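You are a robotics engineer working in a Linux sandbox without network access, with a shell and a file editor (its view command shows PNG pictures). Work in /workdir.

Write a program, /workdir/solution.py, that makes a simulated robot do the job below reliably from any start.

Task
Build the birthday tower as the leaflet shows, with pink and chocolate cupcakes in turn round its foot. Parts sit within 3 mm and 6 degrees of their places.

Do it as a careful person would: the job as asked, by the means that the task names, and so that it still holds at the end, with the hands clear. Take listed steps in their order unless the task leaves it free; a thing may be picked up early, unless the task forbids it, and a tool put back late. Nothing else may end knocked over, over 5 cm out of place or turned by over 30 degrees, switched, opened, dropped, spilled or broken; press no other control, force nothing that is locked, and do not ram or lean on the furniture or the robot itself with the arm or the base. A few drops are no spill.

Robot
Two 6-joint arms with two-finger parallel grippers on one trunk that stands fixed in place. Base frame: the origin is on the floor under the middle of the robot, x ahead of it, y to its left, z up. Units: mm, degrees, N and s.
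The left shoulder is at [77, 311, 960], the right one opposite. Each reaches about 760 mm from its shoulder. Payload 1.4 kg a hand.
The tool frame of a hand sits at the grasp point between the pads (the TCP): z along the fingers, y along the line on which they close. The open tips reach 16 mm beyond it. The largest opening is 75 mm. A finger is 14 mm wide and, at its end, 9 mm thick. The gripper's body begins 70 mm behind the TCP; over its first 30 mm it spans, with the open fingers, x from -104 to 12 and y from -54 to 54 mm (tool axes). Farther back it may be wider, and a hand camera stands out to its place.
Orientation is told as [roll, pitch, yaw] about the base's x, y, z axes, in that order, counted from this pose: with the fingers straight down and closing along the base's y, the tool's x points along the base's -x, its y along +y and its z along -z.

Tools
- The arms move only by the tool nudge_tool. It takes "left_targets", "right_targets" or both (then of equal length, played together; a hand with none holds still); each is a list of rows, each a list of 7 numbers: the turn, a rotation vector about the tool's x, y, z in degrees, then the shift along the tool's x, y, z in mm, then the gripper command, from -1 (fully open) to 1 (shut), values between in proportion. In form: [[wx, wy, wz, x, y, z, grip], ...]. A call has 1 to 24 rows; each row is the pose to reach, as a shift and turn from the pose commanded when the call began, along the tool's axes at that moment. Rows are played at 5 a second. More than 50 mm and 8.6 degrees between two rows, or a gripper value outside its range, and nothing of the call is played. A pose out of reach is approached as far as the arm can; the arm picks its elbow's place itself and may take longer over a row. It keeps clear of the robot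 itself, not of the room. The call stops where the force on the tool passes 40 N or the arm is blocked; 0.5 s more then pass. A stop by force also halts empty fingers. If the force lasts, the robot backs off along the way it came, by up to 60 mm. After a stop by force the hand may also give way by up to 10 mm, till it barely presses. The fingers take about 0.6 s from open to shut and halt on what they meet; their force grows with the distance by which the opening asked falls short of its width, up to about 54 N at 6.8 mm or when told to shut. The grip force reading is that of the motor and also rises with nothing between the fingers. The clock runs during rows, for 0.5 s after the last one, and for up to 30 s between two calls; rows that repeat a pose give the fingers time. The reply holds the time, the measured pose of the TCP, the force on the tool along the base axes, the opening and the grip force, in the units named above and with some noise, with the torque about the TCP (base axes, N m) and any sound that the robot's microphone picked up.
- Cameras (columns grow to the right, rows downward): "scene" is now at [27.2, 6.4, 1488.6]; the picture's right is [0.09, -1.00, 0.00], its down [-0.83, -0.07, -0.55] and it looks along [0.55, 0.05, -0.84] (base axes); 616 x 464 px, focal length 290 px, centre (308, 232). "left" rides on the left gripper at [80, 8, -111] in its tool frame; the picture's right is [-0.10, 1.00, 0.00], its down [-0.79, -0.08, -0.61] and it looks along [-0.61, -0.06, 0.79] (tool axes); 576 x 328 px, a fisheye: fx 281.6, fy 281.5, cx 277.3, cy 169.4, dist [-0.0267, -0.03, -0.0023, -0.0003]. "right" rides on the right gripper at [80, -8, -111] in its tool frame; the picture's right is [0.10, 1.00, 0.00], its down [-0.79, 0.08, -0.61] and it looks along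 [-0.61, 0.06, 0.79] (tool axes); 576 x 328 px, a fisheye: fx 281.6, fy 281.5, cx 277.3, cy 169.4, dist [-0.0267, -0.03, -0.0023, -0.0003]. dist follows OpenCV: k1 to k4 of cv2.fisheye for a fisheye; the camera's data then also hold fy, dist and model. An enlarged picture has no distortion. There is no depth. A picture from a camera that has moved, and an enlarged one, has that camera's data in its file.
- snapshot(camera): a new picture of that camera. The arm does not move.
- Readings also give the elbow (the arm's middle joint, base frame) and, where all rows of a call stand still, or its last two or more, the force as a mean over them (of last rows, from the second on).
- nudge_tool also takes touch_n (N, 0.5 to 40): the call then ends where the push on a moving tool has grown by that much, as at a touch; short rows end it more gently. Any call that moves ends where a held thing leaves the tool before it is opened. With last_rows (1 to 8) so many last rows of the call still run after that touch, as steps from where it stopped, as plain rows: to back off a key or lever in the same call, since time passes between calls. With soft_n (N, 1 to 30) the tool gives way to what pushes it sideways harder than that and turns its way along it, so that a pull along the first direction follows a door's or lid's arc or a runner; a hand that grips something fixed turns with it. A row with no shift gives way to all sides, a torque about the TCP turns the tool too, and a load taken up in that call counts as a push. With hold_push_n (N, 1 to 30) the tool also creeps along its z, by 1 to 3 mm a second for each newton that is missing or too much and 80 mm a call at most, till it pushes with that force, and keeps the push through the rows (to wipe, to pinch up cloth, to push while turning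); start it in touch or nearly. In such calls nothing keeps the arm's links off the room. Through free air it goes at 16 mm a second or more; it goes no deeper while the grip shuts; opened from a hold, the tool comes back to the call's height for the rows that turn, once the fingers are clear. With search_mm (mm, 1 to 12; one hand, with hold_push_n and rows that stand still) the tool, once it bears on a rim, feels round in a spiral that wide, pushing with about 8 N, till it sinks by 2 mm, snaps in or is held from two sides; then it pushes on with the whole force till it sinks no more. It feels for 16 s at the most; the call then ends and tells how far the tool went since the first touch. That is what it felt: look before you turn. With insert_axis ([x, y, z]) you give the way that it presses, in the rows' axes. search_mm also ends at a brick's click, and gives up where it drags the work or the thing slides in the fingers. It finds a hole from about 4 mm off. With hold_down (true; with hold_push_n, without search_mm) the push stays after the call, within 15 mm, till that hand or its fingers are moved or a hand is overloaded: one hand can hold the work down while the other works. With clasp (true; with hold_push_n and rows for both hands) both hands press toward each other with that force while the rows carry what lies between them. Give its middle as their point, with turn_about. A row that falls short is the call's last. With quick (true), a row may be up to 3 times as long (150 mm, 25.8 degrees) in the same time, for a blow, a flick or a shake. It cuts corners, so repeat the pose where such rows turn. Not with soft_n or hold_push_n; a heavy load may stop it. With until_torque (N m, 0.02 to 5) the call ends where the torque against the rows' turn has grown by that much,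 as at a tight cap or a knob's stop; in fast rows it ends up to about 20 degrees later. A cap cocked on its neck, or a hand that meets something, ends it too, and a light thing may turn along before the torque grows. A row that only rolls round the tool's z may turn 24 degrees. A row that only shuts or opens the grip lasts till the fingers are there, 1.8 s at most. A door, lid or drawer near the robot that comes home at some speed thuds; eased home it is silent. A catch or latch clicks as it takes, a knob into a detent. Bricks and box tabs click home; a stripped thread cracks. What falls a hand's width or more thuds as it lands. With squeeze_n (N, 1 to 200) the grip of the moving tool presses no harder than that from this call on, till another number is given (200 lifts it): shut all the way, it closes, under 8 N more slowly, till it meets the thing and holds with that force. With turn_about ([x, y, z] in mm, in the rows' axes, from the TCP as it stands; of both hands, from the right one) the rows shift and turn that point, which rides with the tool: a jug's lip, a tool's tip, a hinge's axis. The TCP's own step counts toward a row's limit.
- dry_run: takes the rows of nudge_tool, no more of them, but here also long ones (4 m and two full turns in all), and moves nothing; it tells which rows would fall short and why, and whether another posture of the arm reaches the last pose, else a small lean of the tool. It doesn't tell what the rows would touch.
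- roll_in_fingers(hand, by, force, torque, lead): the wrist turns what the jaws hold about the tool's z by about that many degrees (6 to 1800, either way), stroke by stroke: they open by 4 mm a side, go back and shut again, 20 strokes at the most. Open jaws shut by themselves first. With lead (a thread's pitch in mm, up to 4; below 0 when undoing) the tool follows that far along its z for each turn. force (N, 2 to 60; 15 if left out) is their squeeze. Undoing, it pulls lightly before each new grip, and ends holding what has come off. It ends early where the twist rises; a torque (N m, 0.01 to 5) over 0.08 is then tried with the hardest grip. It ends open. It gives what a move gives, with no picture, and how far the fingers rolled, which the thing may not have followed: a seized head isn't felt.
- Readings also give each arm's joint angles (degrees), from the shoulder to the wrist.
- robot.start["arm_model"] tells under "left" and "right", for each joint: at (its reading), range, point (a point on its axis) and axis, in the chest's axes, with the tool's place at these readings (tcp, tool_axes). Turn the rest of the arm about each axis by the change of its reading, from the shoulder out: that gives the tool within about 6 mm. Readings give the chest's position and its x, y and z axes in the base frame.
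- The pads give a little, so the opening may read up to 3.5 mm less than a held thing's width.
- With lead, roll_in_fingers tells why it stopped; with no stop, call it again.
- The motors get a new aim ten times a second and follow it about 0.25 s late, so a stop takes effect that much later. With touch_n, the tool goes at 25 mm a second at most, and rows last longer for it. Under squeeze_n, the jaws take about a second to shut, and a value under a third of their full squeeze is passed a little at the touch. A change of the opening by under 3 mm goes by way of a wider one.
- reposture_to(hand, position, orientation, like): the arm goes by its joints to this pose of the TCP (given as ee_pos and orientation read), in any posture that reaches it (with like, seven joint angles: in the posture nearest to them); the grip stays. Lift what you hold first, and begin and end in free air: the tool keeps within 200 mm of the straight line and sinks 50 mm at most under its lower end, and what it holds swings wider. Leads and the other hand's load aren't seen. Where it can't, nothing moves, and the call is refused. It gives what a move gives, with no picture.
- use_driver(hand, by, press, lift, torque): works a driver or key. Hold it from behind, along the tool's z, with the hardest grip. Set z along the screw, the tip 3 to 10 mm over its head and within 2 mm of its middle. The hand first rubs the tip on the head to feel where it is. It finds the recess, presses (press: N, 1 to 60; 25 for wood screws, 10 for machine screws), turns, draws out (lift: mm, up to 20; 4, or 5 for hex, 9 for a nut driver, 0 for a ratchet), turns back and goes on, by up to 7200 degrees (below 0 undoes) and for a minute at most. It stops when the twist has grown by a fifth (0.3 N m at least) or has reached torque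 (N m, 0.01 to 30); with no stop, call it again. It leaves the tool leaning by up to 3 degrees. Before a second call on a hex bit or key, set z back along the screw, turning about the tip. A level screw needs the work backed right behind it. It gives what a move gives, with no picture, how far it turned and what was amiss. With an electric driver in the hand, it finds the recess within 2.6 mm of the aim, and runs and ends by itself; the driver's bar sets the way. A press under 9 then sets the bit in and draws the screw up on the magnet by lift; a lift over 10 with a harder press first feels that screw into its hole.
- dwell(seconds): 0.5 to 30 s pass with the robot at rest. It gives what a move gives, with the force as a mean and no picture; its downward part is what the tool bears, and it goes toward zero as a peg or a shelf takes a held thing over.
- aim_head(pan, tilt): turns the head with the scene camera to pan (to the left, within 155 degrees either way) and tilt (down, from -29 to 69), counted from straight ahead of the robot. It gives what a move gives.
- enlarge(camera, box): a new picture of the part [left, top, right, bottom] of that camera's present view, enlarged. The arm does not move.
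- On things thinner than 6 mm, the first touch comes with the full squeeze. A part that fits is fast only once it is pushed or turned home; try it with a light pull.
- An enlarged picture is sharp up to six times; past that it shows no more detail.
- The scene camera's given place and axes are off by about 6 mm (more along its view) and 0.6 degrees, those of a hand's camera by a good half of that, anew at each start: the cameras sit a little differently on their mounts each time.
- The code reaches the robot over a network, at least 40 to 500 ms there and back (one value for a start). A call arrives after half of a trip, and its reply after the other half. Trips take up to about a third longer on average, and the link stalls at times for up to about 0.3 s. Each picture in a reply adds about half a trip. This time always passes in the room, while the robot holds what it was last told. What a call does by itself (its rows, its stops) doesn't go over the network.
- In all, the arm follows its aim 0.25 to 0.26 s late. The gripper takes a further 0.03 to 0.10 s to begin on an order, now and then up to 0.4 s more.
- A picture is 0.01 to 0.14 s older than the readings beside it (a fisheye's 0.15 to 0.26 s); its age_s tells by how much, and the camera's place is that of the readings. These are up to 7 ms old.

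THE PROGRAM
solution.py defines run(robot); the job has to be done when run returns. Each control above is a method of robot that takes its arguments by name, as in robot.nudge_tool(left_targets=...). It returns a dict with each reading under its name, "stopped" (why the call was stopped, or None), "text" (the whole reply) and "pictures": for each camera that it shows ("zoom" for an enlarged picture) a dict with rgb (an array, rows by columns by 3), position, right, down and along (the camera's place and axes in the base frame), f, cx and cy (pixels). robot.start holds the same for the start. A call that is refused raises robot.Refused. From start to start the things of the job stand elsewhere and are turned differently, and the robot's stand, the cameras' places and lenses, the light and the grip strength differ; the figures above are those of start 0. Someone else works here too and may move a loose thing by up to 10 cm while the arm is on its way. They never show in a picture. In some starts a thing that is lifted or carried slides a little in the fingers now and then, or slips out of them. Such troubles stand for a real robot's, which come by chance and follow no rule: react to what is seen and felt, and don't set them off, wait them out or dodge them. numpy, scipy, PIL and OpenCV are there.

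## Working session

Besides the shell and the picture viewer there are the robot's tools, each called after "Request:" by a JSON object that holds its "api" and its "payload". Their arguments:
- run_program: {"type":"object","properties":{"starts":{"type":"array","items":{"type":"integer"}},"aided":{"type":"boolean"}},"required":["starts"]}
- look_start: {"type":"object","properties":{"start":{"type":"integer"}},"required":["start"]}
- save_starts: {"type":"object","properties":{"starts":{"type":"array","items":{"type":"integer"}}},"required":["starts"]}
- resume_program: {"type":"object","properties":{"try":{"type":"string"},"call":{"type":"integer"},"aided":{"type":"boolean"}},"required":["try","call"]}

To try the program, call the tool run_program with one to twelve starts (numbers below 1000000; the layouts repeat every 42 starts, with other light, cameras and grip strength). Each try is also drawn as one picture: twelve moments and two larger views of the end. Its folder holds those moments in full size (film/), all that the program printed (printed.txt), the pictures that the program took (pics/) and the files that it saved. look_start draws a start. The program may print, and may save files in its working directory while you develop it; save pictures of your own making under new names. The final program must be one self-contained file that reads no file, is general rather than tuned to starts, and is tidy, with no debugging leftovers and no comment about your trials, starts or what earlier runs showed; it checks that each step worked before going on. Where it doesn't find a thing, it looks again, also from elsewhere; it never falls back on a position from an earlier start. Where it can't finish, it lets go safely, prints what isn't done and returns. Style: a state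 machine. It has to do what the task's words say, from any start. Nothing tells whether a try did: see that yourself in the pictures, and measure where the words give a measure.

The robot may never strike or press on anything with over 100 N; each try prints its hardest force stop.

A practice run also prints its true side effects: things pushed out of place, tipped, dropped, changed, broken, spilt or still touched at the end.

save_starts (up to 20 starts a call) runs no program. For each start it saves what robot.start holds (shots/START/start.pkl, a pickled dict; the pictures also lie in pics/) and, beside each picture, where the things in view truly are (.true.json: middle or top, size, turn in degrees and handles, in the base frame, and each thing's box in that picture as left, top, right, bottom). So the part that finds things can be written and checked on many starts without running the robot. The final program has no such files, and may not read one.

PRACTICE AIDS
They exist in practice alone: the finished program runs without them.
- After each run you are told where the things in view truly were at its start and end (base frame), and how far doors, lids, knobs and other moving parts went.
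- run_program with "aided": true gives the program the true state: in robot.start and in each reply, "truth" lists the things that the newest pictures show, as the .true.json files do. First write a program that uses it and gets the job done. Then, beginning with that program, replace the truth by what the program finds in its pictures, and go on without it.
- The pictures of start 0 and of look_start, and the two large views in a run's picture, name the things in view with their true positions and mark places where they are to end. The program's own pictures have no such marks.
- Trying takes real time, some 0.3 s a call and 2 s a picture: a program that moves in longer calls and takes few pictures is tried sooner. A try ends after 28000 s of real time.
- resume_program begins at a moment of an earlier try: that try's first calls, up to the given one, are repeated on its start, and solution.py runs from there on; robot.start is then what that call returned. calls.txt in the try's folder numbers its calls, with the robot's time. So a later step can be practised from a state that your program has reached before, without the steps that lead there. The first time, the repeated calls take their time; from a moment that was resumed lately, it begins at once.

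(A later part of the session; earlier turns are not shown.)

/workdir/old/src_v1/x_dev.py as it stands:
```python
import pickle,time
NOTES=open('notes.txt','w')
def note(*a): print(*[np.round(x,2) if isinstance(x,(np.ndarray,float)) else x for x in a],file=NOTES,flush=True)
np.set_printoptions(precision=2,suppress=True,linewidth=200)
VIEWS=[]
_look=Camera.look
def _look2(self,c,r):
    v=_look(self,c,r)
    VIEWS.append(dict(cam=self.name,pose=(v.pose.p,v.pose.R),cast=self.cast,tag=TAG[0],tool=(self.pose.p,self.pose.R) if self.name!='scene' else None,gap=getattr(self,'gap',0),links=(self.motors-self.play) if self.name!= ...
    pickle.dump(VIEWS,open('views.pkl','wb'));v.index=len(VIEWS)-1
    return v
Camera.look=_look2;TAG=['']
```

```bash
cd /workdir; cat src/c_models.py src/d_robot.py
```

```text
# ---------------------------------------------------------------- the things

TABLE = 740.0
DECK = 762.0            # top of the stand, and of the rack
STAND_RADIUS = 127.2
RINGS = 98.0 * radial(np.arange(8) * 45)        # odd ones are in line with the pegs
PEGS = 45.25 * radial(45 + np.arange(4) * 90)
PEG_HEIGHT = 16.0
PILLAR_HEIGHT = 95.0
PLATE_RADIUS, PLATE_THICKNESS = 74.9, 4.3
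CAKE_WEIGHT = 3.5
RISER = 785.0           # where the cake's plate rests at first
ROSETTES = 28.2 * radial(45 + np.arange(4) * 90)
ROSETTE_HEIGHT = 67.0
ORIGIN = np.zeros(3)


def arc(style, centre, radius, height, angles):
    """A level circle's edge at the given bearings; inward is toward its middle."""
    out = radial(angles).reshape(-1, 3)
    return style, centre + out * radius + UP * height, np.cross(UP, out), -out


def flanks(style, eye, centre, lower, upper, count):
    """Both side edges of a cone that runs between two (radius, height) pairs."""
    (r0, z0), (r1, z1) = lower, upper
    sight = eye - centre
    facing = (r0 + (r1 - r0) * (sight[2] - z0) / (z1 - z0)) / max(norm(sight[:2]), 1)
    out = radial(bearing(sight) + np.degrees(np.arccos(np.clip(facing, -1, 1))) * np.repeat([-1, 1], count))
    share = np.tile((np.arange(count) + 0.5) / count, 2)[:, None]
    along = out * (r1 - r0) + UP * (z1 - z0)
    return style, centre + out * r0 + UP * z0 + along * share, along / norm(along[0]), -out


def facing(eye, half, count):
    """Bearings on the side of a circle that is turned to the eye."""
    return bearing(eye) + np.linspace(-half, half, count)


def band(style, eye, radius, height, inward, count, half=55):
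    """The near side of a level circle, as an edge whose inward is up (+1) or down (-1)."""
    _, points, along, _ = arc(style, ORIGIN, radius, height, facing(eye, half, count))
    return style, points, along, np.tile(UP * inward, (count, 1))


def silhouette(style, eye, profile, angles):
    """The outline of a rounded solid given by (radius, height) circles; angle 0 is its top."""
    radii, heights = np.array(profile, float).T
    side, a = np.cross(UP, radial(bearing(eye))), np.radians(angles)[:, None]
    points = UP * heights.mean() + 0 * a
    for _ in range(2):
        sight = (eye - points) / norm(eye - points, axis=1)[:, None]
        top = np.cross(sight, side)
        out = top * np.cos(a) + np.cross(top, sight) * np.sin(a)
        best = (norm(out[:, :2], axis=1)[:, None] * radii + out[:, 2:] * heights).argmax(1)
        points = radial(bearing(out)) * radii[best, None] + UP * heights[best, None]
    return style, points, np.cross(out, sight), -out


def stand_model(eye):
    lit = 'light', 1, 'cool', 0
    angles = np.arange(0, 360, 3.0)
    toward = radial(angles) @ eye
    edges = [arc(('blue', 1, 'blue', 0), ORIGIN, STAND_RADIUS, -0.3, angles[toward < 118]),
             arc(('blue', 1, 'blue', 0), ORIGIN, STAND_RADIUS, -2.3, angles[toward > 132])]
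    angles = np.arange(0, 360, 10.0)
    for ring in RINGS:
        toward = radial(angles) @ (eye - ring)
        edges += [arc(lit, ring, 24.0, 5.2, angles[toward - 23 > 0.3 * eye[2]]),
                  arc(lit, ring, 19.3, 0.0, angles[18 - toward > 0.3 * eye[2]])]
    for peg in PEGS:
        edges += [flanks(('light', -1, 'cool', 0), eye, peg, (4.3, 1), (4.3, 11.5), 7),
                  arc(lit, peg, 2.35, PEG_HEIGHT, bearing(eye - peg) + np.linspace(-80, 80, 7))]
    return edges


def pillar_model(eye):
    side = 'yellow', 1, 'any', 0.4
    edges = [flanks(side, eye, ORIGIN, (9, 14), (9, 82), 14),
             flanks(side, eye, ORIGIN, (10.4, 0.5), (10.4, 6), 2),
             flanks(side, eye, ORIGIN, (10.4, 89), (10.4, 94), 2)]
    for height, outward in ((0, -1), (PILLAR_HEIGHT, 1)):
        if (eye[2] - height) * outward > 0.15 * norm(eye):
            edges += [arc(('light', 0, 'any', 0.2), ORIGIN, 10.45, height, facing(eye, 165, 18)),
                      arc(('light', -1, 'any', 0.2), ORIGIN, 6.0, height, facing(eye, 120, 9))]
        else:
            edges.append(band(('yellow', 1, 'warm', 0.25), eye, 10.45, height, -outward, 12))
    return edges


def candle_model(eye):
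    stripe, holder = ('blue', 1, 'blue', 0.15), ('yellow', -1, 'white', 0.25)
    heights = 8.4 + 7.18 * np.arange(8)
    edges = [flanks(('blue', 1, 'cool', 0.2), eye, ORIGIN, (4, low), (4, low + 5.5), 3) for low in heights[::2]]
    edges += [band(stripe, eye, 4, heights[k], (-1) ** k, 5) for k in range(7)]
    return edges + [flanks(holder, eye, ORIGIN, (7, 2), (7, 8), 3), band(('light', 0, 'any', 0.25), eye, 6.1, 0, 1, 5)]


def wrapper(style, eye, count):
    return [flanks(style, eye, ORIGIN, (17.9, 1), (22.8, 21.5), count), band(style, eye, 17.3, 0, 1, 2 * count)]


def pink_model(eye):
    return wrapper(('blue', 0, 'any', 0.6), eye, 4) + [
        band(('blue', -1, 'warm', 0.35), eye, 22.9, 23.1, 1, 26, 95),
        silhouette(('rosy', 1, 'pink', 1.3), eye, [(18.4, 33.3), (17, 40.8), (9.8, 48.7)], np.arange(0, 360, 13.0))]


def chocolate_model(eye):
    return wrapper(('light', -1, 'dark', 0.45), eye, 6) + [
        band(('light', 1, 'dark', 0.5), eye, 22.8, 24.0, 1, 8),
        silhouette(('light', -1, 'dark', 1.0), eye, [(22.9, 23.5), (20.8, 28.7), (16.5, 41), (8.2, 49.6)],
                   np.arange(-100, 101, 8.0))]


def cake_model(eye):
    rim, half = ('light', 0, 'any', 0.2), np.degrees(np.arccos(PLATE_RADIUS / norm(eye[:2]).clip(80)))
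    far = bearing(eye) + np.linspace(half, 360 - half, 50)
    edges = [band(rim, eye, PLATE_RADIUS, 0, 1, 50, half),
             flanks(('yellow', 1, 'any', 0.3), eye, ORIGIN, (49.6, 20), (49.6, 40), 8)]
    if eye[2] < 0:
        edges += [flanks(('light', -1, 'any', 0.3), eye, peg, (4.3, -1), (4.3, -6), 4) for peg in PEGS]
        edges += [arc(rim, ORIGIN, PLATE_RADIUS, 0, far)]
    else:
        edges += shaded(lambda _: [arc(rim, ORIGIN, PLATE_RADIUS, PLATE_THICKNESS, far)], [0, 0, 56, 5, 62])(eye)
        edges += [band(('rosy', 1, 'pink', 0.8), eye, 53.9, 7.4, 1, 16, 0.9 * half)]
    if eye[2] < 90:
        return edges + [band(rim, eye, PLATE_RADIUS, PLATE_THICKNESS, -1, 50, half),
                        flanks(('light', -1, 'dark', 0.4), eye, ORIGIN, (50.5, 53), (50.2, 58), 4)]
    edges += [silhouette(('light', -1, 'dark', 0.4), eye, [(50.2, 59.5), (48, 62.7)], np.arange(-85, 86, 6.0))]
    for rosette in ROSETTES:
        edges += [arc(('rosy', 1, 'pink', 0.6), rosette, 10.5, 64.4, np.arange(0, 360, 24)),
                  arc(('light', -1, 'any', 0.3), rosette, 3.85, ROSETTE_HEIGHT, np.arange(0, 360, 30))]
    return edges


def gripped(model, held, squash=1):
    """A part's model in the frame of the tool that holds it, narrowed by the squeeze of the fingers."""
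    scale = np.array([1, squash, 1])
    return lambda eye: [(style, (held @ points) * scale, along @ held.R.T, inward @ held.R.T)
                        for style, points, along, inward in model(held.inv() @ (eye / scale))]


def shaded(model, cylinders):
    """A model without the points that upright cylinders (x, y, radius, bottom, top) hide."""
    cylinders = np.reshape(cylinders, (-1, 5))

    def in_sight(eye, points):
        way, offset = (eye - points)[:, None], points[:, None, :2] - cylinders[:, :2]
        ends = np.sort(np.clip((cylinders[:, 3:] - points[:, None, 2:]) / way[..., 2:], 0, 1))
        nearest = -(offset * way[..., :2]).sum(-1) / (way[..., :2] ** 2).sum(-1)
        offset += np.clip(nearest, ends[..., 0], ends[..., 1])[..., None] * way[..., :2]
        return ((norm(offset, axis=-1) > cylinders[:, 2] + 1) | (ends[..., 0] == ends[..., 1])).all(1)

    return lambda eye: [(style, *(array[seen] for array in edge))
                        for style, *edge in model(eye) for seen in [in_sight(eye, edge[0])]]


def sunk(model):
    """A model without the edge of its foot, which a ring hides."""
    return lambda eye: [edge for edge in model(eye) if edge[1][:, 2].max() > 0]


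def fingers_model(gap):
    """The outline of both fingertips in the tool's frame, as the hand's camera sees it."""
    def model(_):
        edges, share = [], np.linspace(0.1, 0.9, 8)[:, None]
        for side in (-1, 1):
            corners = FINGERTIP * [1, side, 1] + [0, side * gap / 2, 0]
            for start, end in zip(corners, corners[1:]):
                points = start + share * (end - start)
                along = np.tile((end - start) / norm(end - start), (len(share), 1))
                edges.append((('light', -1, 'dark', 0), points, along, corners.mean(0) - points))
        return edges
    return model


FINGERTIP = np.array([[-11.0, -0.4, 3.7], [-2.0, -0.2, 14.7], [5.0, 0.3, 16.7], [5.0, 3.7, 16.7], [5.0, 6.5, 0.7]])
FINGER_HULL = np.array([[7, -1, 18], [7, 6, 18], [-7, -1, 18], [7, 35, -48], [-95, -1, -48], [7, -1, -70]])


@dataclass(eq=False)
class Kind:
    """A sort of part, round about its z axis, with its origin where it bears on its seat."""
    name: str
    hand: str
    model: object
    bodies: list            # (radius, bottom, top) of the cylinders that enclose it
    colour: str
    marks: np.ndarray       # points that show its colour
    rest: float             # the height at which it stands at first
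    seats: np.ndarray       # its places on the stand, or on the cake
    plunge: float           # how far it sinks into a seat
    waist: float            # the height at which it is gripped
    width: float
    squeeze: float
    pitch: float = 0.0      # the lean of the hand that suits it best
    soft: bool = False

    def grips(self, gap):
        return -(13 if self.soft else 3.5) < gap - self.width < 3

    @property
    def radius(self):
        return max(body[0] for body in self.bodies)

    @property
    def middle(self):
        return UP * self.bodies[-1][2] / 2

    def hull(self, pose):
        return pose @ np.concatenate([radius * radial(np.arange(0, 360, 30)) + UP * height
                                      for radius, *ends in self.bodies for height in ends])


ICING = np.r_[9 * radial(np.arange(0, 360, 60)) + UP * 39, [UP * 45]]
PILLAR = Kind('pillar', 'right', pillar_model, [(10.5, 0, PILLAR_HEIGHT)], 'gold', np.outer(np.arange(6, 70, 9), UP),
              rest=DECK, seats=PEGS, plunge=PEG_HEIGHT, waist=66, width=18, squeeze=30, pitch=30)
PINK = Kind('pink cupcake', 'left', pink_model, [(19, 0, 9), (23, 9, 31), (18, 31, 43), (11, 43, 51)], 'pink', ICING,
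            rest=TABLE + 4, seats=RINGS[::2], plunge=5.2, waist=22, width=45.3, squeeze=4, pitch=25, soft=True)
CHOCOLATE = replace(PINK, name='chocolate cupcake', model=chocolate_model, colour='brown',
                    marks=np.r_[ICING, ICING - UP * 15], seats=RINGS[1::2])
CAKE = Kind('cake', 'right', cake_model, [(50, -9, 0), (PLATE_RADIUS, 0, 4), (57, 4, 11), (53, 11, 62), (39, 62, 67)],
            'brown', 45 * radial(np.arange(0, 360, 30)) + UP * 60,
            rest=RISER, seats=UP[None] * PILLAR_HEIGHT, plunge=9, waist=2, width=PLATE_THICKNESS, squeeze=200)
CANDLE = Kind('candle', 'right', candle_model, [(2, -17, 0), (7, 0, 9), (4, 9, 66)], 'blue', np.outer(np.arange(6, 56, 3.6), UP),
              rest=DECK, seats=ROSETTES + UP * ROSETTE_HEIGHT, plunge=17, waist=40, width=8, squeeze=20, pitch=32)
STEPS = [PILLAR, PINK, CHOCOLATE, CAKE, CANDLE]


# ---------------------------------------------------------------- cameras and arms

class Setback(Exception):
    """A step didn't work as planned; it may be tried again."""


class Gauge:
    """A Kalman filter over the errors of the joints, shoulders and camera mounts, and the stand's place."""

    JOINTS = {'left': slice(0, 6), 'right': slice(18, 24)}
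    SHOULDERS = {'left': slice(6, 12), 'right': slice(24, 30)}
    MOUNTS = {'left': slice(12, 18), 'right': slice(30, 36), 'scene': slice(36, 42)}
    STAND = slice(42, 45)
    JOINT_SCATTER = 0.08

    def __init__(self):
        arm = [1.5, 1.5, 1.5, 3, 3, 3] + [5, 4, 3, 0.4, 0.7, 0.01] + [2.2, 2.2, 6, 0.3, 0.3, 0.3]
        self.spread = np.diag(np.square(arm + arm + [5, 5, 9, 0.6, 0.6, 0.6] + [100, 100, 45]))
        self.state = np.zeros(len(self.spread))

    def stand(self, state=None):
        x, y, yaw = (self.state if state is None else state)[self.STAND]
        return upright(x, y, DECK, yaw)

    def shift_stand(self, pose, doubt):
        self.state[self.STAND] = [*pose.p[:2], pose.yaw]
        self.spread[self.STAND, self.STAND] += np.eye(3) * doubt ** 2

    def learn(self, misfit, information, joints=None):
        """Takes in one sighting; misfit(state) is the step from the expected pose to the seen one."""
        state = self.state
        for _ in range(3):
            miss = misfit(state)
            slope = np.array([miss - misfit(state + d) for d in np.eye(len(state)) * 1e-3]).T / 1e-3
            noise = np.linalg.inv(information + np.eye(6) * 1e-4) + np.diag([0.2] * 3 + [0.05] * 3) ** 2
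            if joints:
                noise += slope[:, joints] @ slope[:, joints].T * self.JOINT_SCATTER ** 2
            gain = self.spread @ slope.T @ np.linalg.inv(slope @ self.spread @ slope.T + noise)
            state = self.state + gain @ (miss + slope @ (state - self.state))
        self.state, self.spread = state, self.spread - gain @ slope @ self.spread
        if joints:
            self.spread[joints, joints] += np.eye(6) * 0.02 ** 2


class Camera:
    NARROWEST = 110     # pixels that an enlarged picture spans at the least

    def __init__(self, robot, gauge, name, picture):
        self.robot, self.gauge, self.name = robot, gauge, name
        self.lens, self.cast = picture, colour_cast(picture)
        self.mount = camera_pose(picture)

    def eye(self, state=None):
        errors = (self.gauge.state if state is None else state)[Gauge.MOUNTS[self.name]]
        return self.mount @ Pose().moved(errors)

    def look(self, centres, radius):
        """An enlarged view of the balls of this radius round the given points."""
        points = np.reshape(centres, (-1, 1, 3)) + radius * np.r_[np.eye(3), -np.eye(3)]
        pixels = to_pixels(self.lens, self.eye().inv() @ points.reshape(-1, 3))
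        frame = np.array(self.lens['rgb'].shape[1::-1])
        low, high = np.clip([pixels.min(0), pixels.max(0)], 0, frame)
        size = np.minimum(np.clip((high - low).max(), self.NARROWEST, 420), frame)
        corner = np.clip((low + high - size) / 2, 0, frame - size)
        reply = self.robot.enlarge(camera=self.name, box=[int(v) for v in (*corner, *(corner + size))])
        return View(reply['pictures']['zoom'], self.eye(), self.cast)

    def panorama(self):
        """The whole table in one sharp view, stitched from enlargements of evened brightness."""
        tile = np.array(self.lens['rgb'].shape[1::-1]) // 4
        corner = (to_pixels(self.lens, self.eye().inv() @ [480, -30, TABLE + 30]) - tile * [1.5, 1]).astype(int)
        boxes = [np.r_[corner + tile * [i, j], corner + tile * [i + 1, j + 1]] for j in range(2) for i in range(3)]
        pictures = [self.robot.enlarge(camera=self.name, box=box.tolist())['pictures']['zoom'] for box in boxes]
        tiles = [picture['rgb'] + 1.0 for picture in pictures]
        for k in (0, 2, 3, 4, 5):
            seam = tiles[k - 3][-1] / tiles[k][0] if k > 2 else tiles[1][:, -(k > 0)] / tiles[k][:, -(k == 0)]
            tiles[k] *= np.median(seam)
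        rgb = np.vstack([np.hstack(tiles[:3]), np.hstack(tiles[3:])])
        return View({**pictures[0], 'rgb': rgb}, self.eye(), self.cast)

    def learn_stand(self, sighting):
        seen = sighting.outline.view.pose.inv() @ sighting.pose
        self.gauge.learn(lambda state: self.gauge.stand(state).step_to(self.eye(state) @ seen),
                         sighting.information, Gauge.JOINTS.get(self.name))


class Arm(Camera):
    """An arm with its camera. Poses are true ones: joint errors and friction are made up for."""

    FRICTION = np.array([0.24, 0.72, 0.62, 0.5, 0.45, 0.33])    # degrees that a moving joint trails
    BACKLASH = np.array([0.13, 0.05, 0.05, 0.07, 0.03, 0.07])
    GIVE = np.degrees(1e-3 / np.array([80.0, 80, 80, 10, 10, 10]))    # degrees per N mm
    OPENING = 75.0
    NARROWEST = 300

    def __init__(self, robot, gauge, name):
        super().__init__(robot, gauge, name, robot.start['pictures'][name])
        self.kinematics = Kinematics(robot.start['arm_model'][name], np.array(robot.start['chest position']))
        self.base = self.kinematics.base
        self.motors, self.play, self.sag = None, np.zeros(6), np.zeros(6)
        self.grip, self.load, self.calibrated = -1.0, None, False
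        self.read(robot.start)
        self.command = self.reading
        self.mount = self.reading.inv() @ self.mount

    def read(self, reply):
        turn = Rotation.from_euler('xyz', reply[self.name + '_orientation'], degrees=True).as_matrix()
        self.reading = Pose(reply[self.name + '_ee_pos'], turn @ FINGERS_DOWN)
        self.gap = reply[self.name + '_finger_gap']
        motors = self.kinematics.joints(self.reading)
        if self.motors is not None:
            self.play = np.clip(self.play + motors - self.motors, -self.BACKLASH, self.BACKLASH)
        self.motors = motors

    def joints(self, state=None):
        return self.motors - self.play + (self.gauge.state if state is None else state)[Gauge.JOINTS[self.name]]

    def shoulder(self, state=None):
        """The slight displacement of the whole arm."""
        errors = (self.gauge.state if state is None else state)[Gauge.SHOULDERS[self.name]]
        return Pose(self.base).moved(errors) @ Pose(-self.base)

    def solve(self, p, R):
        back = self.shoulder().inv()
        return self.kinematics.solve(back @ p, back.R @ R)

    @property
    def pose(self):
        return self.shoulder() @ self.kinematics.tool(self.joints())

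    def eye(self, state=None):
        return self.shoulder(state) @ self.kinematics.tool(self.joints(state)) @ super().eye(state)

    def look(self, centres, radius):
        view = super().look(centres, radius)
        for side in (-1, 1):
            view.cover(self.pose @ ((FINGER_HULL + [0, self.gap / 2, 0]) * [1, side, 1]))
        return view

    def learn_fingers(self):
        """Finds where the camera sits from the open fingertips; False if they don't stand out."""
        model, tool = fingers_model(self.gap), self.pose
        view = super().look(tool @ [[0, -40, 10], [0, 40, 10]], 18)
        outline = Outline(view, model, tool)
        shifts = (grid(9, 1) + UP * np.arange(-18, 19, 3)[:, None, None]).reshape(-1, 3) @ view.pose.R.T
        guess = tool + shifts[outline.match(tool @ outline.points + shifts[:, None], 3).argmax()]
        sighting = Sighting(view, model, guess, [5, 5, 9, 0.3, 0.3, 0.3], (6, 4, 3), tool)
        if sighting.share < 0.6:
            return False
        seen = view.pose.inv() @ sighting.pose
        self.gauge.learn(lambda state: tool.step_to(tool @ Camera.eye(self, state) @ seen), sighting.information)
        return True

    def droop(self, joints):
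        """How far the joints must be led to bear the carried load, which is (weight, place in the tool)."""
        if self.load is None:
            return np.zeros(6)
        tool, points, axes = self.kinematics.chain(joints)
        return self.GIVE * (np.cross(axes, tool @ self.load[1] - points) @ UP) * self.load[0]

    def send(self, aims):
        """Plays a list of commanded joint angles, in rows short enough for the robot."""
        poses, last = [], self.command
        for aim in aims:
            step = last.step_to(self.kinematics.tool(aim))
            count = int(max(norm(step[:3]) / 48, norm(step[3:]) / 8.3)) + 1
            poses += [last.moved(step * (k + 1) / count) for k in range(count)]
            last = poses[-1]
        for first in range(0, len(poses), 24):
            batch = poses[first:first + 24]
            moves = [self.command.inv() @ pose for pose in batch]
            rows = [[*map(float, rotvec(m.R)), *map(float, m.p), float(self.grip)] for m in moves]
            self.command = batch[-1]
            trouble = self.play_rows(rows)
            if trouble:
                raise Setback(f'the {self.name} arm was held up: {trouble}')

    def play_rows(self, rows, **options):
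        """Returns what kept the arm from following the rows, if anything did."""
        reply = self.robot.nudge_tool(**{self.name + '_targets': rows}, **options)
        self.read(reply)
        miss = self.kinematics.tool(self.motors + self.droop(self.motors)).step_to(self.command)
        trouble = reply['stopped'] or (norm(miss[:3]) > 45 or norm(miss[3:]) > 12) and 'out of reach'
        if trouble:
            note('trouble', trouble, miss, len(rows), self.motors)
            self.command, self.sag = self.reading, np.zeros(6)
        return trouble

    def follow(self, path, free=True):
        """Runs through true joint angles, leading each joint by its friction the way it moves."""
        start = self.joints()
        anchor, way, aims = start.copy(), np.zeros(6), []
        for index, joints in enumerate(path):
            ahead = path[min(index + 1, len(path) - 1)]
            moving = abs(ahead - anchor) > 0.06
            way[moving], anchor[moving] = np.sign(ahead - anchor)[moving], ahead[moving]
            lead = self.sag + self.droop(joints)
            if not index:
                aims.append(self.motors + lead + 0.8 * self.FRICTION * way)
            travel = joints - start - self.play + (self.BACKLASH + self.FRICTION) * way
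            aims.append(self.motors + lead + travel * abs(way))
        self.send(aims)
        if free:
            self.sag += 0.5 * abs(way) * (aims[-1] - self.motors - lead - self.FRICTION * way)

    def move(self, *goals, speed=180.0, free=True):
        """Goes through these poses in straight, eased moves."""
        path, start = [], self.pose
        for goal in goals:
            step = start.step_to(goal)
            seconds = max(norm(step[:3]) / speed, norm(step[3:]) / 28)
            if seconds > 0.004 or goal is goals[-1]:
                ticks = np.linspace(0, 1, int(5 * seconds) + 3)[1:]
                joints, room = self.solve(*between(start, goal, ticks ** 2 * (3 - 2 * ticks)))
                if room.min() < -8:
                    raise Setback(f'the {self.name} arm cannot reach there')
                path, start = path + list(joints), goal
        self.follow(path, free)

    def settle(self, goal, point=ORIGIN, tolerance=0.8, tries=7):
        """Brings a point of the tool to its goal, moving the few joints that do it most surely."""
        goal, weights = self.shoulder().inv() @ goal, np.array([1, 1, 0.6, 0.8, 0.8, 0.4])
        for _ in range(tries):
            tool, points, axes = self.kinematics.chain(self.joints())
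            miss = weights * np.r_[goal @ point - tool @ point, tool.step_to(goal)[3:]]
            if norm(miss[:3]) < tolerance and norm(miss[3:]) < 0.9:
                return
            slope = weights[:, None] * np.c_[np.radians(np.cross(axes, tool @ point - points)), axes].T
            options = []
            for subset in range(1, 64):
                used = slope * (subset >> np.arange(6) & 1)
                turn = np.linalg.lstsq(used, miss, rcond=None)[0]
                cost = ((miss - used @ turn) ** 2).sum() + ((0.1 * used) ** 2).sum() + 0.05 * turn @ turn
                options.append((cost, turn))
            turn = min(options, key=lambda option: option[0])[1]
            count = int(abs(turn).max() / 0.5) + 2
            self.follow(self.joints() + turn * np.arange(1, count + 1)[:, None] / count)

    def set_gap(self, gap, squeeze=200):
        self.grip = 1 - 2 * gap / self.OPENING
        self.play_rows([[0] * 6 + [self.grip]] * 2, squeeze_n=squeeze)

    def relax(self):
        """Stops pushing on whatever the hand bears against."""
        self.send([self.motors + self.sag + self.droop(self.joints())])

    def rehome(self, pose):
        """Goes to a pose in free air by an absolute command, from which later rows are counted."""
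        joints = self.kinematics.joints(pose)
        angles = Rotation.from_matrix(pose.R @ FINGERS_DOWN).as_euler('xyz', degrees=True)
        self.read(self.robot.reposture_to(hand=self.name, position=pose.p.tolist(), orientation=angles.tolist(),
                                          like=np.insert(joints, 2, 0).tolist()))
        self.command, self.sag = pose, np.zeros(6)
```

```bash
cd /workdir; cat src/e_find.py src/f_space.py src/x_dev.py src/x_t.py
```

```text
# ---------------------------------------------------------------- finding things

STANDING = [8, 8, 1.0, 0.2, 0.2, 10]        # slack of a thing that stands on a known level
WORKSPACE = grid(640, 4) + [500, -30, 0]
WORKSPACE = WORKSPACE[abs(WORKSPACE[:, 0] - 500) < 290]


def peaks(places, scores, least, apart, count=12):
    """Indices of the best places that lie some way from each other."""
    scores, chosen = scores.copy(), []
    while len(chosen) < count and (scores > least).any():
        chosen.append(scores.argmax())
        scores[norm(places - places[chosen[-1]], axis=1) < apart] = 0
    return chosen


def colour_share(view, colour, places, marks):
    pixels = view.project(places[:, None] + marks)
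    return (sample(view.colours[colour], pixels) * view.shows(pixels)).mean(1)


def best_sighting(view, model, guesses, slack, reaches=(8, 5, 3, 2)):
    return max((Sighting(view, model, guess, slack, reaches) for guess in guesses), key=lambda s: s.share)


def spot(view, kind, places):
    """Sightings of the parts of a kind that stand upright near any of these places, best first."""
    found, turns = [], range(0, 90, 9) if kind is CAKE else (0,)
    scores = colour_share(view, kind.colour, places, kind.marks)
    places, scores = places[scores > 0.2], scores[scores > 0.2]
    scores -= colour_share(view, kind.colour, places, kind.middle + (1.5 * kind.radius + 8) * radial(np.arange(0, 360, 30)))
    for index in peaks(places, scores, 0.15, max(kind.radius, 12)):
        guesses = sweep(view, kind.model, Pose(places[index]), 9 + 0.25 * kind.radius, 2, turns, 2)
        found.append(best_sighting(view, kind.model, guesses, STANDING))
    kept = []
    for sighting in sorted(found, key=lambda s: -s.share):
        if sighting.share > 0.5 and all(norm(sighting.pose.p - s.pose.p) > max(1.8 * kind.radius, 18) for s in kept):
            kept.append(sighting)
    return kept


def spot_stand(view):
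    """The stand anywhere on the table, or None."""
    places, ring = WORKSPACE + UP * DECK, radial(np.arange(0, 360, 15))
    scores = colour_share(view, 'blue', places, 122 * ring) - colour_share(view, 'blue', places, 140 * ring)
    guesses = [guess for index in peaks(places, scores, 0.3, 100, 2) for yaw in (0, 45)
               for guess in sweep(view, stand_model, upright(*places[index], yaw), 8, 2, range(0, 45, 3), 1)]
    sighting = guesses and best_sighting(view, stand_model, guesses, [20, 20, 10, 0.7, 0.7, 10], (8, 6, 4, 3, 2))
    return sighting if sighting and sighting.share > 0.5 else None


# ---------------------------------------------------------------- room to move

# The hand as balls (x, y, z, radius) in the tool's frame; a finger's y is counted from its pad.
FINGER_BALLS = np.array([[x, r, z, r] for x, z, r in [
    (4.5, 13.5, 3), (-1, 13.5, 3), (4, 6, 3.7), (-6, 6, 3.5), (3, -2, 4.3), (-6, -2, 4.3), (-16, -2, 3.5),
    (1, -12, 6), (-12, -12, 6), (-25, -14, 5), (-1, -24, 8.5), (-18, -26, 8.5), (-36, -28, 7), (-5, -40, 12.5),
    (-30, -42, 12.5), (-55, -48, 12.5), (-5, -56, 12.5), (-30, -56, 12.5), (-82, -56, 12.5)]])
BODY_BALLS = np.array([[x, y, -74, 12] for x in (-92, -69, -46, -23, 0) for y in (-28, 0, 28)] + [
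    [-44, 0, -104, 29], [-44, 0, -132, 29], [-44, 0, -166, 33], [-88, 0, -98, 18],
    [88, 0, -122, 23], [58, 0, -120, 12], [30, 0, -120, 12]], float)


def hand_balls(gap):
    finger = FINGER_BALLS + [0, gap / 2, 0, 0]
    return np.r_[finger, finger * [1, -1, 1, 1], BODY_BALLS]


def block(centre, radius, bottom, top, half=(0, 0), yaw=0.0):
    """An upright obstacle: a rectangle of the given half sides, widened all round by `radius`."""
    return [*centre[:2], *radial(yaw)[:2], *half, radius, bottom, top]


def clearance(balls, blocks):
    """The least distance from each set of balls to any block."""
    least = np.full(balls.shape[:-2], 999.0)
    for x, y, c, s, length, width, radius, bottom, top in blocks:
        dx, dy = balls[..., 0] - x, balls[..., 1] - y
        aside = np.hypot(np.maximum(abs(c * dx + s * dy) - length, 0),
                         np.maximum(abs(c * dy - s * dx) - width, 0)) - radius
        above = np.maximum(balls[..., 2] - top, bottom - balls[..., 2])
        apart = np.hypot(np.maximum(aside, 0), np.maximum(above, 0)) + np.minimum(np.maximum(aside, above), 0)
        least = np.minimum(least, (apart - balls[..., 3]).min(-1))
    return least


def assess(arm, p, R, balls, blocks):
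    """For arrays of tool poses: the millimetres to the nearest obstacle and the degrees to a limit."""
    joints, room = arm.solve(p, R)
    centres = np.concatenate([p[..., None, :] + balls[:, :3] @ R.swapaxes(-1, -2),
                              arm.kinematics.wrist_points(joints, p, R)], -2)
    radii = np.broadcast_to(np.r_[balls[:, 3], 38, 40][:, None], (*centres.shape[:-1], 1))
    return clearance(np.concatenate([centres, radii], -1), blocks), room


def merit(arm, stations, gap, blocks):
    """How comfortable the worst pose in each row of stations is; below zero it won't do."""
    p, R = np.array([[s.p for s in row] for row in stations]), np.array([[s.R for s in row] for row in stations])
    worth = arm.solve(p, R)[1].min(1) - 3
    reached = worth > 0
    clear = assess(arm, p[reached], R[reached], hand_balls(gap), blocks)[0].min(1)
    worth[reached] = np.minimum(worth[reached], clear - 2)
    return np.minimum(worth, 8)


def hiddenness(eyes, points, blocks):
    """For each eye, the share of the points that something hides from it."""
    lines = points[:, None] + (eyes[:, None, None] - points[:, None]) * np.linspace(0.1, 0.8, 12)[:, None]
    return (clearance(np.concatenate([lines, np.full((*lines.shape[:-1], 1), 5.0)], -1), blocks) < 0).mean(1)


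def route(arm, goal, balls, blocks):
    """The shortest clear way to a pose, by way of up to two raised or drawn-in poses."""
    start = arm.pose
    ends = np.array([start.p, goal.p])
    slack = assess(arm, ends, np.array([start.R, goal.R]), balls, blocks)[0] - 1.5
    least_room = min(3, arm.solve(start.p, start.R)[1] - 1)

    @cache
    def is_clear(first, second, margin):
        p, R = between(first, second, np.linspace(0, 1, int(norm(second.p - first.p) / 12) + 6))
        needed = np.minimum((slack + (margin - 8) / 48 * norm(p[:, None] - ends, axis=2)).min(1), margin)
        joints, room = arm.solve(p, R)
        return (room.min() > least_room and abs(np.diff(joints, axis=0)).max() < 45
                and (assess(arm, p, R, balls, blocks)[0] > needed).all())

    def vias(pose):
        inward = radial(bearing(arm.base - pose.p))
        return [pose + (UP * rise + inward * pull) for rise in (0, 30, 60, 100, 150, 200) for pull in (0, 50, 110)]

    def length(way):
        return sum(norm(b.p - a.p) for a, b in zip(way, way[1:]))

    ways = sorted(([start, a, b, goal] for a, b in product(vias(start), vias(goal))), key=length)
    for margin, way in product((20, 10), ways):
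        if all(is_clear(way[leg], way[leg + 1], margin) for leg in (0, 2, 1)):
            return way[1:]
    raise Setback(f'the {arm.name} arm finds no clear way')


# ---------------------------------------------------------------- what stands on the table

@dataclass(eq=False)
class Part:
    kind: Kind
    pose: Pose              # in the base frame while it is loose, in the stand's once it is seated
    seat: int = None

    def balls(self, held):
        """Balls that fill it, in the frame of the tool that holds it."""
        balls = []
        for radius, bottom, top in self.kind.bodies:
            size = min(radius, max((top - bottom) / 2, 4))
            ring = (radius - size) * radial(np.arange(0, 360, 360 if radius == size else 20))
            for height in np.linspace(bottom + size, top - size, int((top - bottom) / size / 2) + 1):
                balls += [[*point, size] for point in held @ (ring + UP * height)]
        return np.array(balls)


class Layout:
    """The parts, the stand and the things round them, as last seen."""

    def __init__(self, gauge):
        self.gauge, self.parts = gauge, []
        self.fixtures, self.front, self.back = {}, None, None

    def loose(self, kind):
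        return [part for part in self.parts if part.kind is kind and part.seat is None]

    def seated(self, *kinds):
        return [part for part in self.parts if part.kind in kinds and part.seat is not None]

    def vacant(self, kind):
        return sorted(set(range(len(kind.seats))) - {part.seat for part in self.seated(kind)})

    def pose(self, part):
        return part.pose if part.seat is None else self.gauge.stand() @ part.pose

    def support(self, kind):
        return self.pose(self.seated(CAKE)[0]) if kind is CANDLE else self.gauge.stand()

    def blocks(self, *without):
        stand = self.gauge.stand()
        blocks = [block(ORIGIN, 2000, 0, TABLE), block(stand.p, STAND_RADIUS, TABLE, DECK)]
        blocks += [block(peg, 4.3, DECK, DECK + PEG_HEIGHT) for peg in stand @ PEGS[self.vacant(PILLAR)]]
        blocks += [entry for entries in self.fixtures.values() for entry in entries]
        for part in self.parts:
            pose = self.pose(part)
            if part not in without:
                blocks += [block(pose.p, radius, pose.p[2] + low, pose.p[2] + high) for radius, low, high in part.kind.bodies]
        return blocks

    def hide(self, view):
        """Marks what the loose parts hide in a view."""
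        for part in self.parts:
            if part.seat is None:
                view.cover(part.kind.hull(part.pose))
        return view

    def among_seated(self, model, pose=Pose(), *without):
        """A model at this pose on the stand, less what the seated parts hide of it."""
        return shaded(model, [[x, y, radius, z + low, z + high] for part in self.seated(*STEPS) if part not in without
                              for x, y, z in [pose.inv() @ part.pose.p] for radius, low, high in part.kind.bodies])

    def note_fixtures(self, view):
        """Places the rack, the tray and the riser under their parts, and marks what else is near."""
        pillars, candles, cakes, cupcakes = (np.array([part.pose.p for kind in kinds for part in self.loose(kind)])
                                             for kinds in ([PILLAR], [CANDLE], [CAKE], [PINK, CHOCOLATE]))
        rack = upright(*(pillars.mean(0) + candles.mean(0)) / 2, bearing(pillars.mean(0) - candles.mean(0)))
        tray = upright(*cupcakes.mean(0), bearing(np.linalg.svd(cupcakes - cupcakes.mean(0))[2][0]))
        self.front = min(candles[:, 0].min(), cupcakes[:, 0].min()) - 25
        cells = grid(360, 14) + [*cakes[0, :2], TABLE + 5]
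        cells = cells[(cells[:, 1] < cakes[0, 1] - 90) & (cells[:, 0] > self.front + 25)]
        view.cover(rack @ np.array(list(product((-55, 55), (-110, 110), (-22, 0)))))
        pixels = self.hide(view).project(cells)
        light, tint = (sample(cv2.blur(image, (5, 5)), pixels) for image in (
            view.tints['light'], np.hypot(view.tints['blue'], 1.5 * view.tints['rosy'])))
        cluttered = view.shows(pixels) & ((tint > 0.11) | (light < np.median(light) - 0.8))
        self.fixtures = {
            'rack': [block(rack.p, 0, TABLE, DECK, (45, 100), rack.yaw)]
                    + [block(peg, 4.5, DECK, DECK + PEG_HEIGHT) for peg in pillars],
            'tray': [block(tray.p, 0, TABLE, TABLE + 5, (162, 90), tray.yaw)],
            'riser': [block(cakes[0], 36, TABLE, RISER), block(cakes[0], 50, TABLE, TABLE + 4)],
            'leaflet': [block([max(self.gauge.stand().p[0], cakes[0, 0] - 70) + 220, 0], 0, TABLE, 1000, (50, 150))],
            'clutter': [block(cell, 10, TABLE, TABLE + 160) for cell in cells[cluttered]]}

    def berth(self):
        """Where the stand is best within reach of both arms, on the table and clear of the rest."""
        here = self.gauge.stand().p * [1, 1, 0]
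        places = here + grid(160, 10)
        places = places[places[:, 0] >= min(self.front + 110, here[0])]
        others = self.fixtures['rack'] + self.fixtures['tray'] + self.fixtures['riser'] + [
            block(part.pose.p, part.kind.radius, 0, 0) for part in self.parts if part.seat is None]
        way = here + (places - here)[:, None] * np.linspace(0, 1, 6)[:, None]
        balls = np.concatenate([way, np.full((*way.shape[:2], 1), STAND_RADIUS)], -1)
        clear = clearance(balls[:, :, None], [[*entry[:7], -1, 1] for entry in others])
        cost = norm(places - [440, 0, 0], axis=1) + 4 * np.maximum(28 - clear[:, -1], 0)
        cost += 1000 * (clear.min(1) < min(clear[0, 0] - 2, 15))
        return places[cost.argmin()] + UP * DECK




# ---- development hooks
import pickle,time,traceback,io,os
NOTES=open('notes.txt','w');CALLS=[0,0.];T0=time.time();RESUME=None;VERBOSE=None
def note(*a): print(CALLS[0],'%.0f'%CALLS[1],*[np.round(x,2) if isinstance(x,(np.ndarray,float)) else x for x in a],file=NOTES,flush=True)
np.set_printoptions(precision=2,suppress=True,linewidth=220,legacy='1.25')
VIEWS=[];JOB=[None];STATES={}
def freeze(o,memo):
    if isinstance(o,Kind):return ('kind',o.name)
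    if isinstance(o,_Spy):return ('robot',)
    if callable(o) and hasattr(o,'__self__'):return ('state',o.__name__)
    if isinstance(o,dict):return ('dict',[(freeze(k,memo),freeze(v,memo)) for k,v in o.items()]) if 'rgb' not in o else ('lens',{**o,'rgb':o['rgb'].shape})
    if isinstance(o,(list,tuple,set)):return (type(o).__name__,[freeze(v,memo) for v in o])
    if type(o).__name__ in globals() and isinstance(globals()[type(o).__name__],type) and hasattr(o,'__dict__'):
        if id(o) in memo:return ('ref',id(o))
        memo[id(o)]=o;return ('obj',type(o).__name__,id(o),{k:freeze(v,memo) for k,v in o.__dict__.items()})
    return ('raw',o.copy() if isinstance(o,np.ndarray) else o)
def thaw(t,memo,robot):
    k=t[0]
    if k=='kind':return next(x for x in (PILLAR,PINK,CHOCOLATE,CAKE,CANDLE) if x.name==t[1])
    if k=='robot':return robot
    if k=='state':return getattr(memo['job'],t[1])
    if k=='dict':return {thaw(a,memo,robot):thaw(b,memo,robot) for a,b in t[1]}
    if k=='lens':return {**t[1],'rgb':np.zeros(t[1]['rgb'],'u1')}
    if k in('list','tuple','set'):return {'list':list,'tuple':tuple,'set':set}[k](thaw(v,memo,robot) for v in t[1])
    if k=='ref':return memo[t[1]]
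    if k=='obj':
        o=memo[t[2]]=object.__new__(globals()[t[1]]);memo.setdefault('job',o)
        for a,v in t[3].items():setattr(o,a,thaw(v,memo,robot))
        return o
    return t[1].copy() if isinstance(t[1],np.ndarray) else t[1]
def restore(run,call,robot=None,index=0):
    name,t=pickle.load(open(f'/workdir/runs/{run}/states.pkl','rb'))[call][index];j=thaw(t,{},robot);return j,name
def mark(job,state):
    note('STATE',state.__name__);STATES.setdefault(CALLS[0],[]).append((state.__name__,freeze(job,{})))
def dump():
    pickle.dump(STATES,open('states.pkl','wb'));pickle.dump(VIEWS,open('views.pkl','wb'))
def _keep(self,v,tag):
    j=JOB[0]
    VIEWS.append(dict(cam=self.name,call=CALLS[0],pose=(v.pose.p,v.pose.R),cast=self.cast,tag=tag,lens={**v.lens,'rgb':cv2.imencode('.png' if tag!='pano' else '.jpg',np.clip(v.lens['rgb'],0,255).astype('u1'))[1]},job=freeze(j,{})))
    return v
_look=Camera.look;_pano=Camera.panorama
Camera.look=lambda self,*a,**k:_keep(self,_look(self,*a,**k),'')
Camera.panorama=lambda self,*a,**k:_keep(self,_pano(self,*a,**k),'pano')
class _Spy:
    def __init__(s,r):s.r=r;s.start=r.start;s.Refused=r.Refused
    def __getattr__(s,n):
        f=getattr(s.r,n)
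        def g(**k):
            r=f(**k);CALLS[0]+=1;CALLS[1]=r.get('time',CALLS[1]);s.last=r
            for line in r.get('text','').split('\n'):
                if line and not line.startswith(('time','left_','right_','chest ','head pan','left joints allow','right joints allow','taken')) and 'times; it has' not in line:note('TEXT',line[:300])
            if r.get('stopped'):note('STOPPED',r['stopped'])
            if VERBOSE and n=='nudge_tool':note(' '.join(l for l in r['text'].split('\n') if l.startswith(VERBOSE)))
            return r
        return g
_settle=Arm.settle
def _settle2(self,goal,point=ORIGIN,*a,**k):
    n=CALLS[0];e=goal@point-self.pose@point;_settle(self,goal,point,*a,**k);note('  settle',CALLS[0]-n,e,goal@point-self.pose@point,self.pose.step_to(goal)[3:])
Arm.settle=_settle2
def run(robot):
    spy=_Spy(robot);first=None
    if RESUME:
        JOB[0],name=restore(RESUME[0],RESUME[1],spy,*RESUME[2:]);CALLS[0]=RESUME[1];first=getattr(JOB[0],name)
        if 'patch' in globals():patch(JOB[0])
        for arm in JOB[0].arms.values():
            if arm.name+'_ee_pos' in robot.start:arm.read(robot.start)
    else:JOB[0]=Job(spy)
    try:
        if 'experiment' in globals():experiment(JOB[0])
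        else:JOB[0].run(first)
    except Exception:note(traceback.format_exc());raise
    finally:dump()
    note('real',time.time()-T0,'cpu',time.process_time())
RESUME=('023_start2',377,-1)
```

```bash
cd /workdir; sed -n 1,250p src/g_job.py
```

```text
# ---------------------------------------------------------------- the job

STANDOFF = 50.0         # an empty hand pauses this far back along its fingers
HOVER = 12.0            # a carried part pauses this far over the mouth of its seat
SECTOR = 62.0           # rings this far round from the arm's side of the stand are in easy reach
PLAY = 13.0             # the open fingers are this much wider than the part


def backed(pose, distance=STANDOFF):
    return pose + -distance * pose.R[:, 2]


def withdrawn(tool, kind):
    """Where the open hand is clear of the part that it has set down."""
    return tool @ Pose([-25, 0, 0]) if kind is CAKE else backed(tool)


def levelled(tool):
    """The same tool pose with one finger straight over the other."""
    return Pose(tool.p, swing(tool.R[:, 1] * np.sign(tool.R[2, 1])) @ tool.R)


def holds(kind):
    """The ways to grip a part, as lists of tool poses in its frame that differ only in heading."""
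    if kind is CAKE:
        return [[Pose(UP * kind.waist, lean(heading, pitch, roll)) @ Pose([-67.5, 0, 0]) for heading in range(0, 360, 5)]
                for roll in (90, -90) for pitch in range(60, 81, 5)]
    depth = 5 if kind.width > 30 else 2
    return [[Pose(UP * kind.waist, lean(heading, pitch)) @ Pose(-depth * UP) for heading in range(0, 360, 10)]
            for pitch in range(20, 51, 5)]


def awkwardness(arm, tool, kind):
    """A small cost for twisting the hand out of the arm's plane or off the part's best lean."""
    heading = bearing(np.cross(tool.R[:, 1], UP))
    pitch = np.degrees(np.arccos(-tool.R[2, 2]))
    return 0.02 * abs(wrap(heading - bearing(tool.p - arm.base))) + 0.1 * abs(pitch - kind.pitch)


class Job:
    """The state machine: each state is a method that returns the next one."""

    def __init__(self, robot):
        self.robot, self.gauge = robot, Gauge()
        self.arms = {name: Arm(robot, self.gauge, name) for name in ('left', 'right')}
        self.layout, self.scene = Layout(self.gauge), None
        self.arm = self.part = self.seat = self.held = self.hold = self.turning = None
        self.berth, self.parked = None, set()

    def run(self, state=None):
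        state, setbacks = state or self.survey, 0
        while state:
            try:
                mark(self, state)
                state = state()
            except Setback as setback:
                print(f'Setback: {setback}.')
                note('SETBACK', setback)
                setbacks += 1
                state = self.recover if setbacks < MAX_SETBACKS else None

    # ---- moves

    def travel(self, arm, goal):
        balls = hand_balls(arm.gap)
        if self.held:
            balls = np.r_[balls, self.part.balls(self.held)]
        self.parked.discard(arm)
        arm.move(*route(arm, goal, balls, self.layout.blocks()), speed=130 if self.held else 200)

    def park(self, *arms):
        for arm in set(arms) - self.parked:
            side = np.sign(arm.base[1])
            pose = Pose([240, 540 * side, 1020], lean(45 * side, 15))
            if self.layout.parts:
                self.travel(arm, pose)
            arm.rehome(pose)
            self.parked.add(arm)

    def use(self, name):
        self.arm = self.arms[name]
        self.park(*(arm for arm in self.arms.values() if arm is not self.arm))
        return self.arm

    def sight_stand(self, camera, view, reach=0, turns=(0,)):
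        """Fits the stand near where it is believed to be, and learns from the fit."""
        guess, slack, model = self.gauge.stand(), [30, 30, 30, 6, 6, 10], self.layout.among_seated(stand_model)
        guesses = sweep(self.layout.hide(view), model, guess, reach, 4, turns, 4) if reach else [guess]
        sighting = best_sighting(view, model, guesses, slack, (20, 14, 10, 8, 6, 4, 3) if reach else (10, 7, 5))
        sighting = Sighting(view, model, sighting.pose, slack)
        note('stand', camera.name, sighting.share, guess.step_to(sighting.pose))
        if sighting.share < 0.45:
            raise Setback('the stand is not where it was')
        camera.learn_stand(sighting)
        return sighting.pose

    # ---- states

    def survey(self):
        """Finds the stand and every loose part with the head's camera."""
        self.park(*self.arms.values())
        if not self.scene:
            self.robot.aim_head(pan=0, tilt=55)
            self.scene = Camera(self.robot, self.gauge, 'scene', self.robot.snapshot(camera='scene')['pictures']['scene'])
        view, layout = self.scene.panorama(), self.layout
        stand = spot_stand(view)
        if not stand:
            raise Setback('the stand is not to be seen')
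        known = self.gauge.stand()
        pose = upright(*stand.pose.p, known.yaw + wrap(stand.pose.yaw - known.yaw, 90))
        if norm((pose.p - known.p)[:2]) > 12 or abs(wrap(pose.yaw - known.yaw)) > 3:
            self.gauge.shift_stand(pose, 50)
        self.scene.learn_stand(Sighting(view, stand_model, Pose(stand.pose.p, stand.pose.R @ rot(UP * (pose.yaw - stand.pose.yaw))),
                                        [20, 20, 10, 0.7, 0.7, 10], (3, 2)))
        view.pose = self.scene.eye()
        layout.parts = layout.seated(*STEPS)
        for kind in STEPS:
            found = [s for s in spot(view, kind, WORKSPACE + UP * kind.rest)
                     if norm((s.pose.p - pose.p)[:2]) > STAND_RADIUS][:len(layout.vacant(kind))]
            layout.parts += [Part(kind, upright(*s.pose.p[:2], kind.rest, s.pose.yaw)) for s in found]
            note('survey', kind.name, *[(round(s.share, 2), s.pose.p.round()) for s in found])
            if len(found) < len(layout.vacant(kind)):
                raise Setback(f'a {kind.name} is not to be seen')
        if not layout.seated(*STEPS):
            layout.note_fixtures(view)
            self.berth = layout.berth()
        return self.choose if self.arms['right'].calibrated else self.calibrate

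    def calibrate(self):
        """Shows the stand to a hand's camera from several sides, and from over the hand's parts."""
        arm = self.use(next(name for name, arm in self.arms.items() if not arm.calibrated))
        centre, side = self.gauge.stand().p, np.sign(arm.base[1])
        parts = np.mean([part.pose.p for part in self.layout.parts if part.kind.hand == arm.name], 0)
        ahead, across = bearing(centre - arm.base), bearing(centre - parts)
        views = [(ahead, 20, 910, 60), (ahead - 45 * side, 35, 880, 60), (ahead + 40 * side, 30, 890, 60),
                 (ahead, 20, 860, 190), (across, 20, 910, 230)]
        for index, (heading, pitch, height, distance) in enumerate(views):
            poses = [Pose(centre * [1, 1, 0] + UP * (height + rise) - (distance + back) * radial(heading + twist),
                          lean(heading + twist, pitch))
                     for twist in (0, 15 * side, 30 * side) for back in range(0, 180, 20) for rise in (0, 30, 60)]
            clear, room = assess(arm, np.array([p.p for p in poses]), np.array([p.R for p in poses]),
                                 hand_balls(arm.gap), self.layout.blocks())
            fit = np.flatnonzero((clear > 40) & (room > 8))
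            if len(fit):
                self.travel(arm, poses[fit[0]])
                self.sight_stand(arm, arm.look(centre, 125), 24 if index else 48, (0,) if index else range(-6, 7, 3))
            if not index and not arm.learn_fingers():
                raise Setback(f'the {arm.name} fingertips do not stand out')
        arm.calibrated = True
        note(self.gauge.state)
        return self.survey if self.arms['right'].calibrated else self.calibrate

    def choose(self):
        """Decides on the next move of the leaflet's steps."""
        layout = self.layout
        kind = next((kind for kind in STEPS if layout.vacant(kind)), None)
        if kind is None:
            return self.finish
        self.turning = self.plan_turn(kind)
        self.use('left' if self.turning else kind.hand)
        if self.turning:
            return self.turn
        self.plan_transfer(kind)
        return self.fetch_cake if kind is CAKE else self.fetch

    def ring_angles(self, rings):
        """How far round these rings lie from the side of the stand that faces the left arm."""
        stand = self.gauge.stand()
        return wrap(stand.yaw + bearing(rings) - bearing(self.arms['left'].base - stand.p))

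    def plan_turn(self, kind):
        """The empty ring by which to move the stand and the angle to turn it by, if that is called for."""
        layout = self.layout
        rings = np.concatenate([flavour.seats[layout.vacant(flavour)] for flavour in (PINK, CHOCOLATE)])
        angles = self.ring_angles(rings)
        handles = np.flatnonzero(abs(angles) <= SECTOR + 8)
        if not len(handles):
            return None
        if kind is PILLAR:
            if layout.seated(PILLAR) or norm(self.berth - self.gauge.stand().p) < 35:
                return None
            return rings[abs(angles).argmin()], 0.0
        wanted = self.ring_angles(kind.seats[layout.vacant(kind)])
        if len(rings) == 1:
            turns = [goal - angles[0] for goal in range(-45, 46, 5)]
            *worth, now = (worth for worth, _ in self.plan_cake(*turns, 0))
            eased = np.convolve(np.pad(worth, 2, 'wrap'), np.ones(5) / 5, 'valid') - 0.005 * np.abs(turns)
            return (rings[0], turns[eased.argmax()]) if now < eased.max() - 2 or abs(angles[0]) > SECTOR else None
        if (abs(wanted) <= SECTOR).any() and len(handles) > 1:
            return None

        def worth(option):
            beyond = np.sort(np.maximum(abs(wrap(wanted + option[1])) - 47, 0))[:2]
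            return -beyond.sum() - 0.5 * beyond[0] - 0.05 * abs(option[1])

        return max(((rings[handle], goal - angles[handle]) for handle in handles for goal in range(-60, 61, 5)), key=worth)

    def turn(self):
        """Grips an empty ring and slides or turns the stand by it."""
        arm, (ring, angle), stand = self.arm, self.turning, self.gauge.stand()
        goal = upright(*self.berth, stand.yaw + angle)
        stages = [Pose(*stage) for stage in zip(*between(stand, goal, np.linspace(0, 1, int(abs(angle) / 12) + 2)))]
        options = [(twist, pitch) for twist in range(-40, 41, 10) for pitch in range(10, 41, 10)]
        grips = [Pose(ring + UP * 1.5, lean(bearing(-ring) + twist, pitch)) @ Pose([-3, 0, -16]) for twist, pitch in options]
        fixed = self.layout.blocks(*self.layout.seated(*STEPS))[2 + len(self.layout.vacant(PILLAR)):]
        worth = np.minimum(
            merit(arm, [[stand @ grip + UP * 8, backed(stand @ grip)] for grip in grips], 62, self.layout.blocks()),
            merit(arm, [[stage @ grip for stage in stages] + [backed(goal @ grip)] for grip in grips], 62, fixed))
        best = (worth - np.abs(options) @ [0.02, 0.03]).argmax()
        note('turn', ring, angle, goal.p, options[best], worth[best])
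        if worth[best] < 0:
            raise Setback('the stand cannot be turned from here')
        grip = grips[best]
        arm.set_gap(62)
        self.travel(arm, backed(stand @ grip))
        stand = self.sight_stand(arm, arm.look(stand.p, 125), 8)
        arm.move(stand @ grip + UP * 7, speed=70)
        arm.settle(stand @ grip, tolerance=1.5)
        arm.set_gap(0)
        note('ring gap', arm.gap)
        if abs(arm.gap - 48) > 4:
            raise Setback('the fingers missed the ring')
        grip = stand.inv() @ arm.pose
        try:
            ticks = np.linspace(0, 1, int(max(abs(angle) / 4, norm(goal.p - stand.p) / 8)) + 4)[1:]
            path = [Pose(*stage) @ grip for stage in zip(*between(stand, goal, ticks ** 2 * (3 - 2 * ticks)))]
            arm.follow([arm.solve(pose.p, pose.R)[0] for pose in path], free=False)
            arm.relax()
        finally:
            arm.set_gap(62)
            self.gauge.shift_stand(arm.pose @ grip.inv(), 10)
        note('lag', goal.step_to(self.gauge.stand()))
        arm.move(backed(arm.pose + UP * 10), speed=70)
        self.sight_stand(arm, arm.look(self.gauge.stand().p, 125), 40, range(-24, 25, 4))
        return self.choose

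    def plan_cake(self, *turns):
        """For each of these turns of the stand, the best grip on the cake with its worth."""
        arm, layout, stand = self.arms['right'], self.layout, self.gauge.stand()
        part, seat = layout.loose(CAKE)[0], Pose(stand.p + CAKE.seats[0])
        blocks, best = layout.blocks(part), [(-np.inf, None)] * len(turns)
        for family in holds(CAKE):
            picks, places = [part.pose @ hold for hold in family], [seat @ levelled(hold) for hold in family]
            pick = merit(arm, [[tool, backed(tool, 65), tool + UP * 60] for tool in picks], 40, blocks)
            place = merit(arm, [[tool, withdrawn(tool, CAKE), tool + UP * 30] for tool in places], 14, blocks) + 2
            for index, quarter in product(range(len(turns)), range(4)):
                both = np.minimum(pick, np.roll(place, -round((stand.yaw + turns[index]) / 5) - 18 * quarter))
                worth = both.max() * (1 + 0.6 * family[0].R[2, 2])
                if worth > best[index][0]:
                    best[index] = worth, family[both.argmax()]
```

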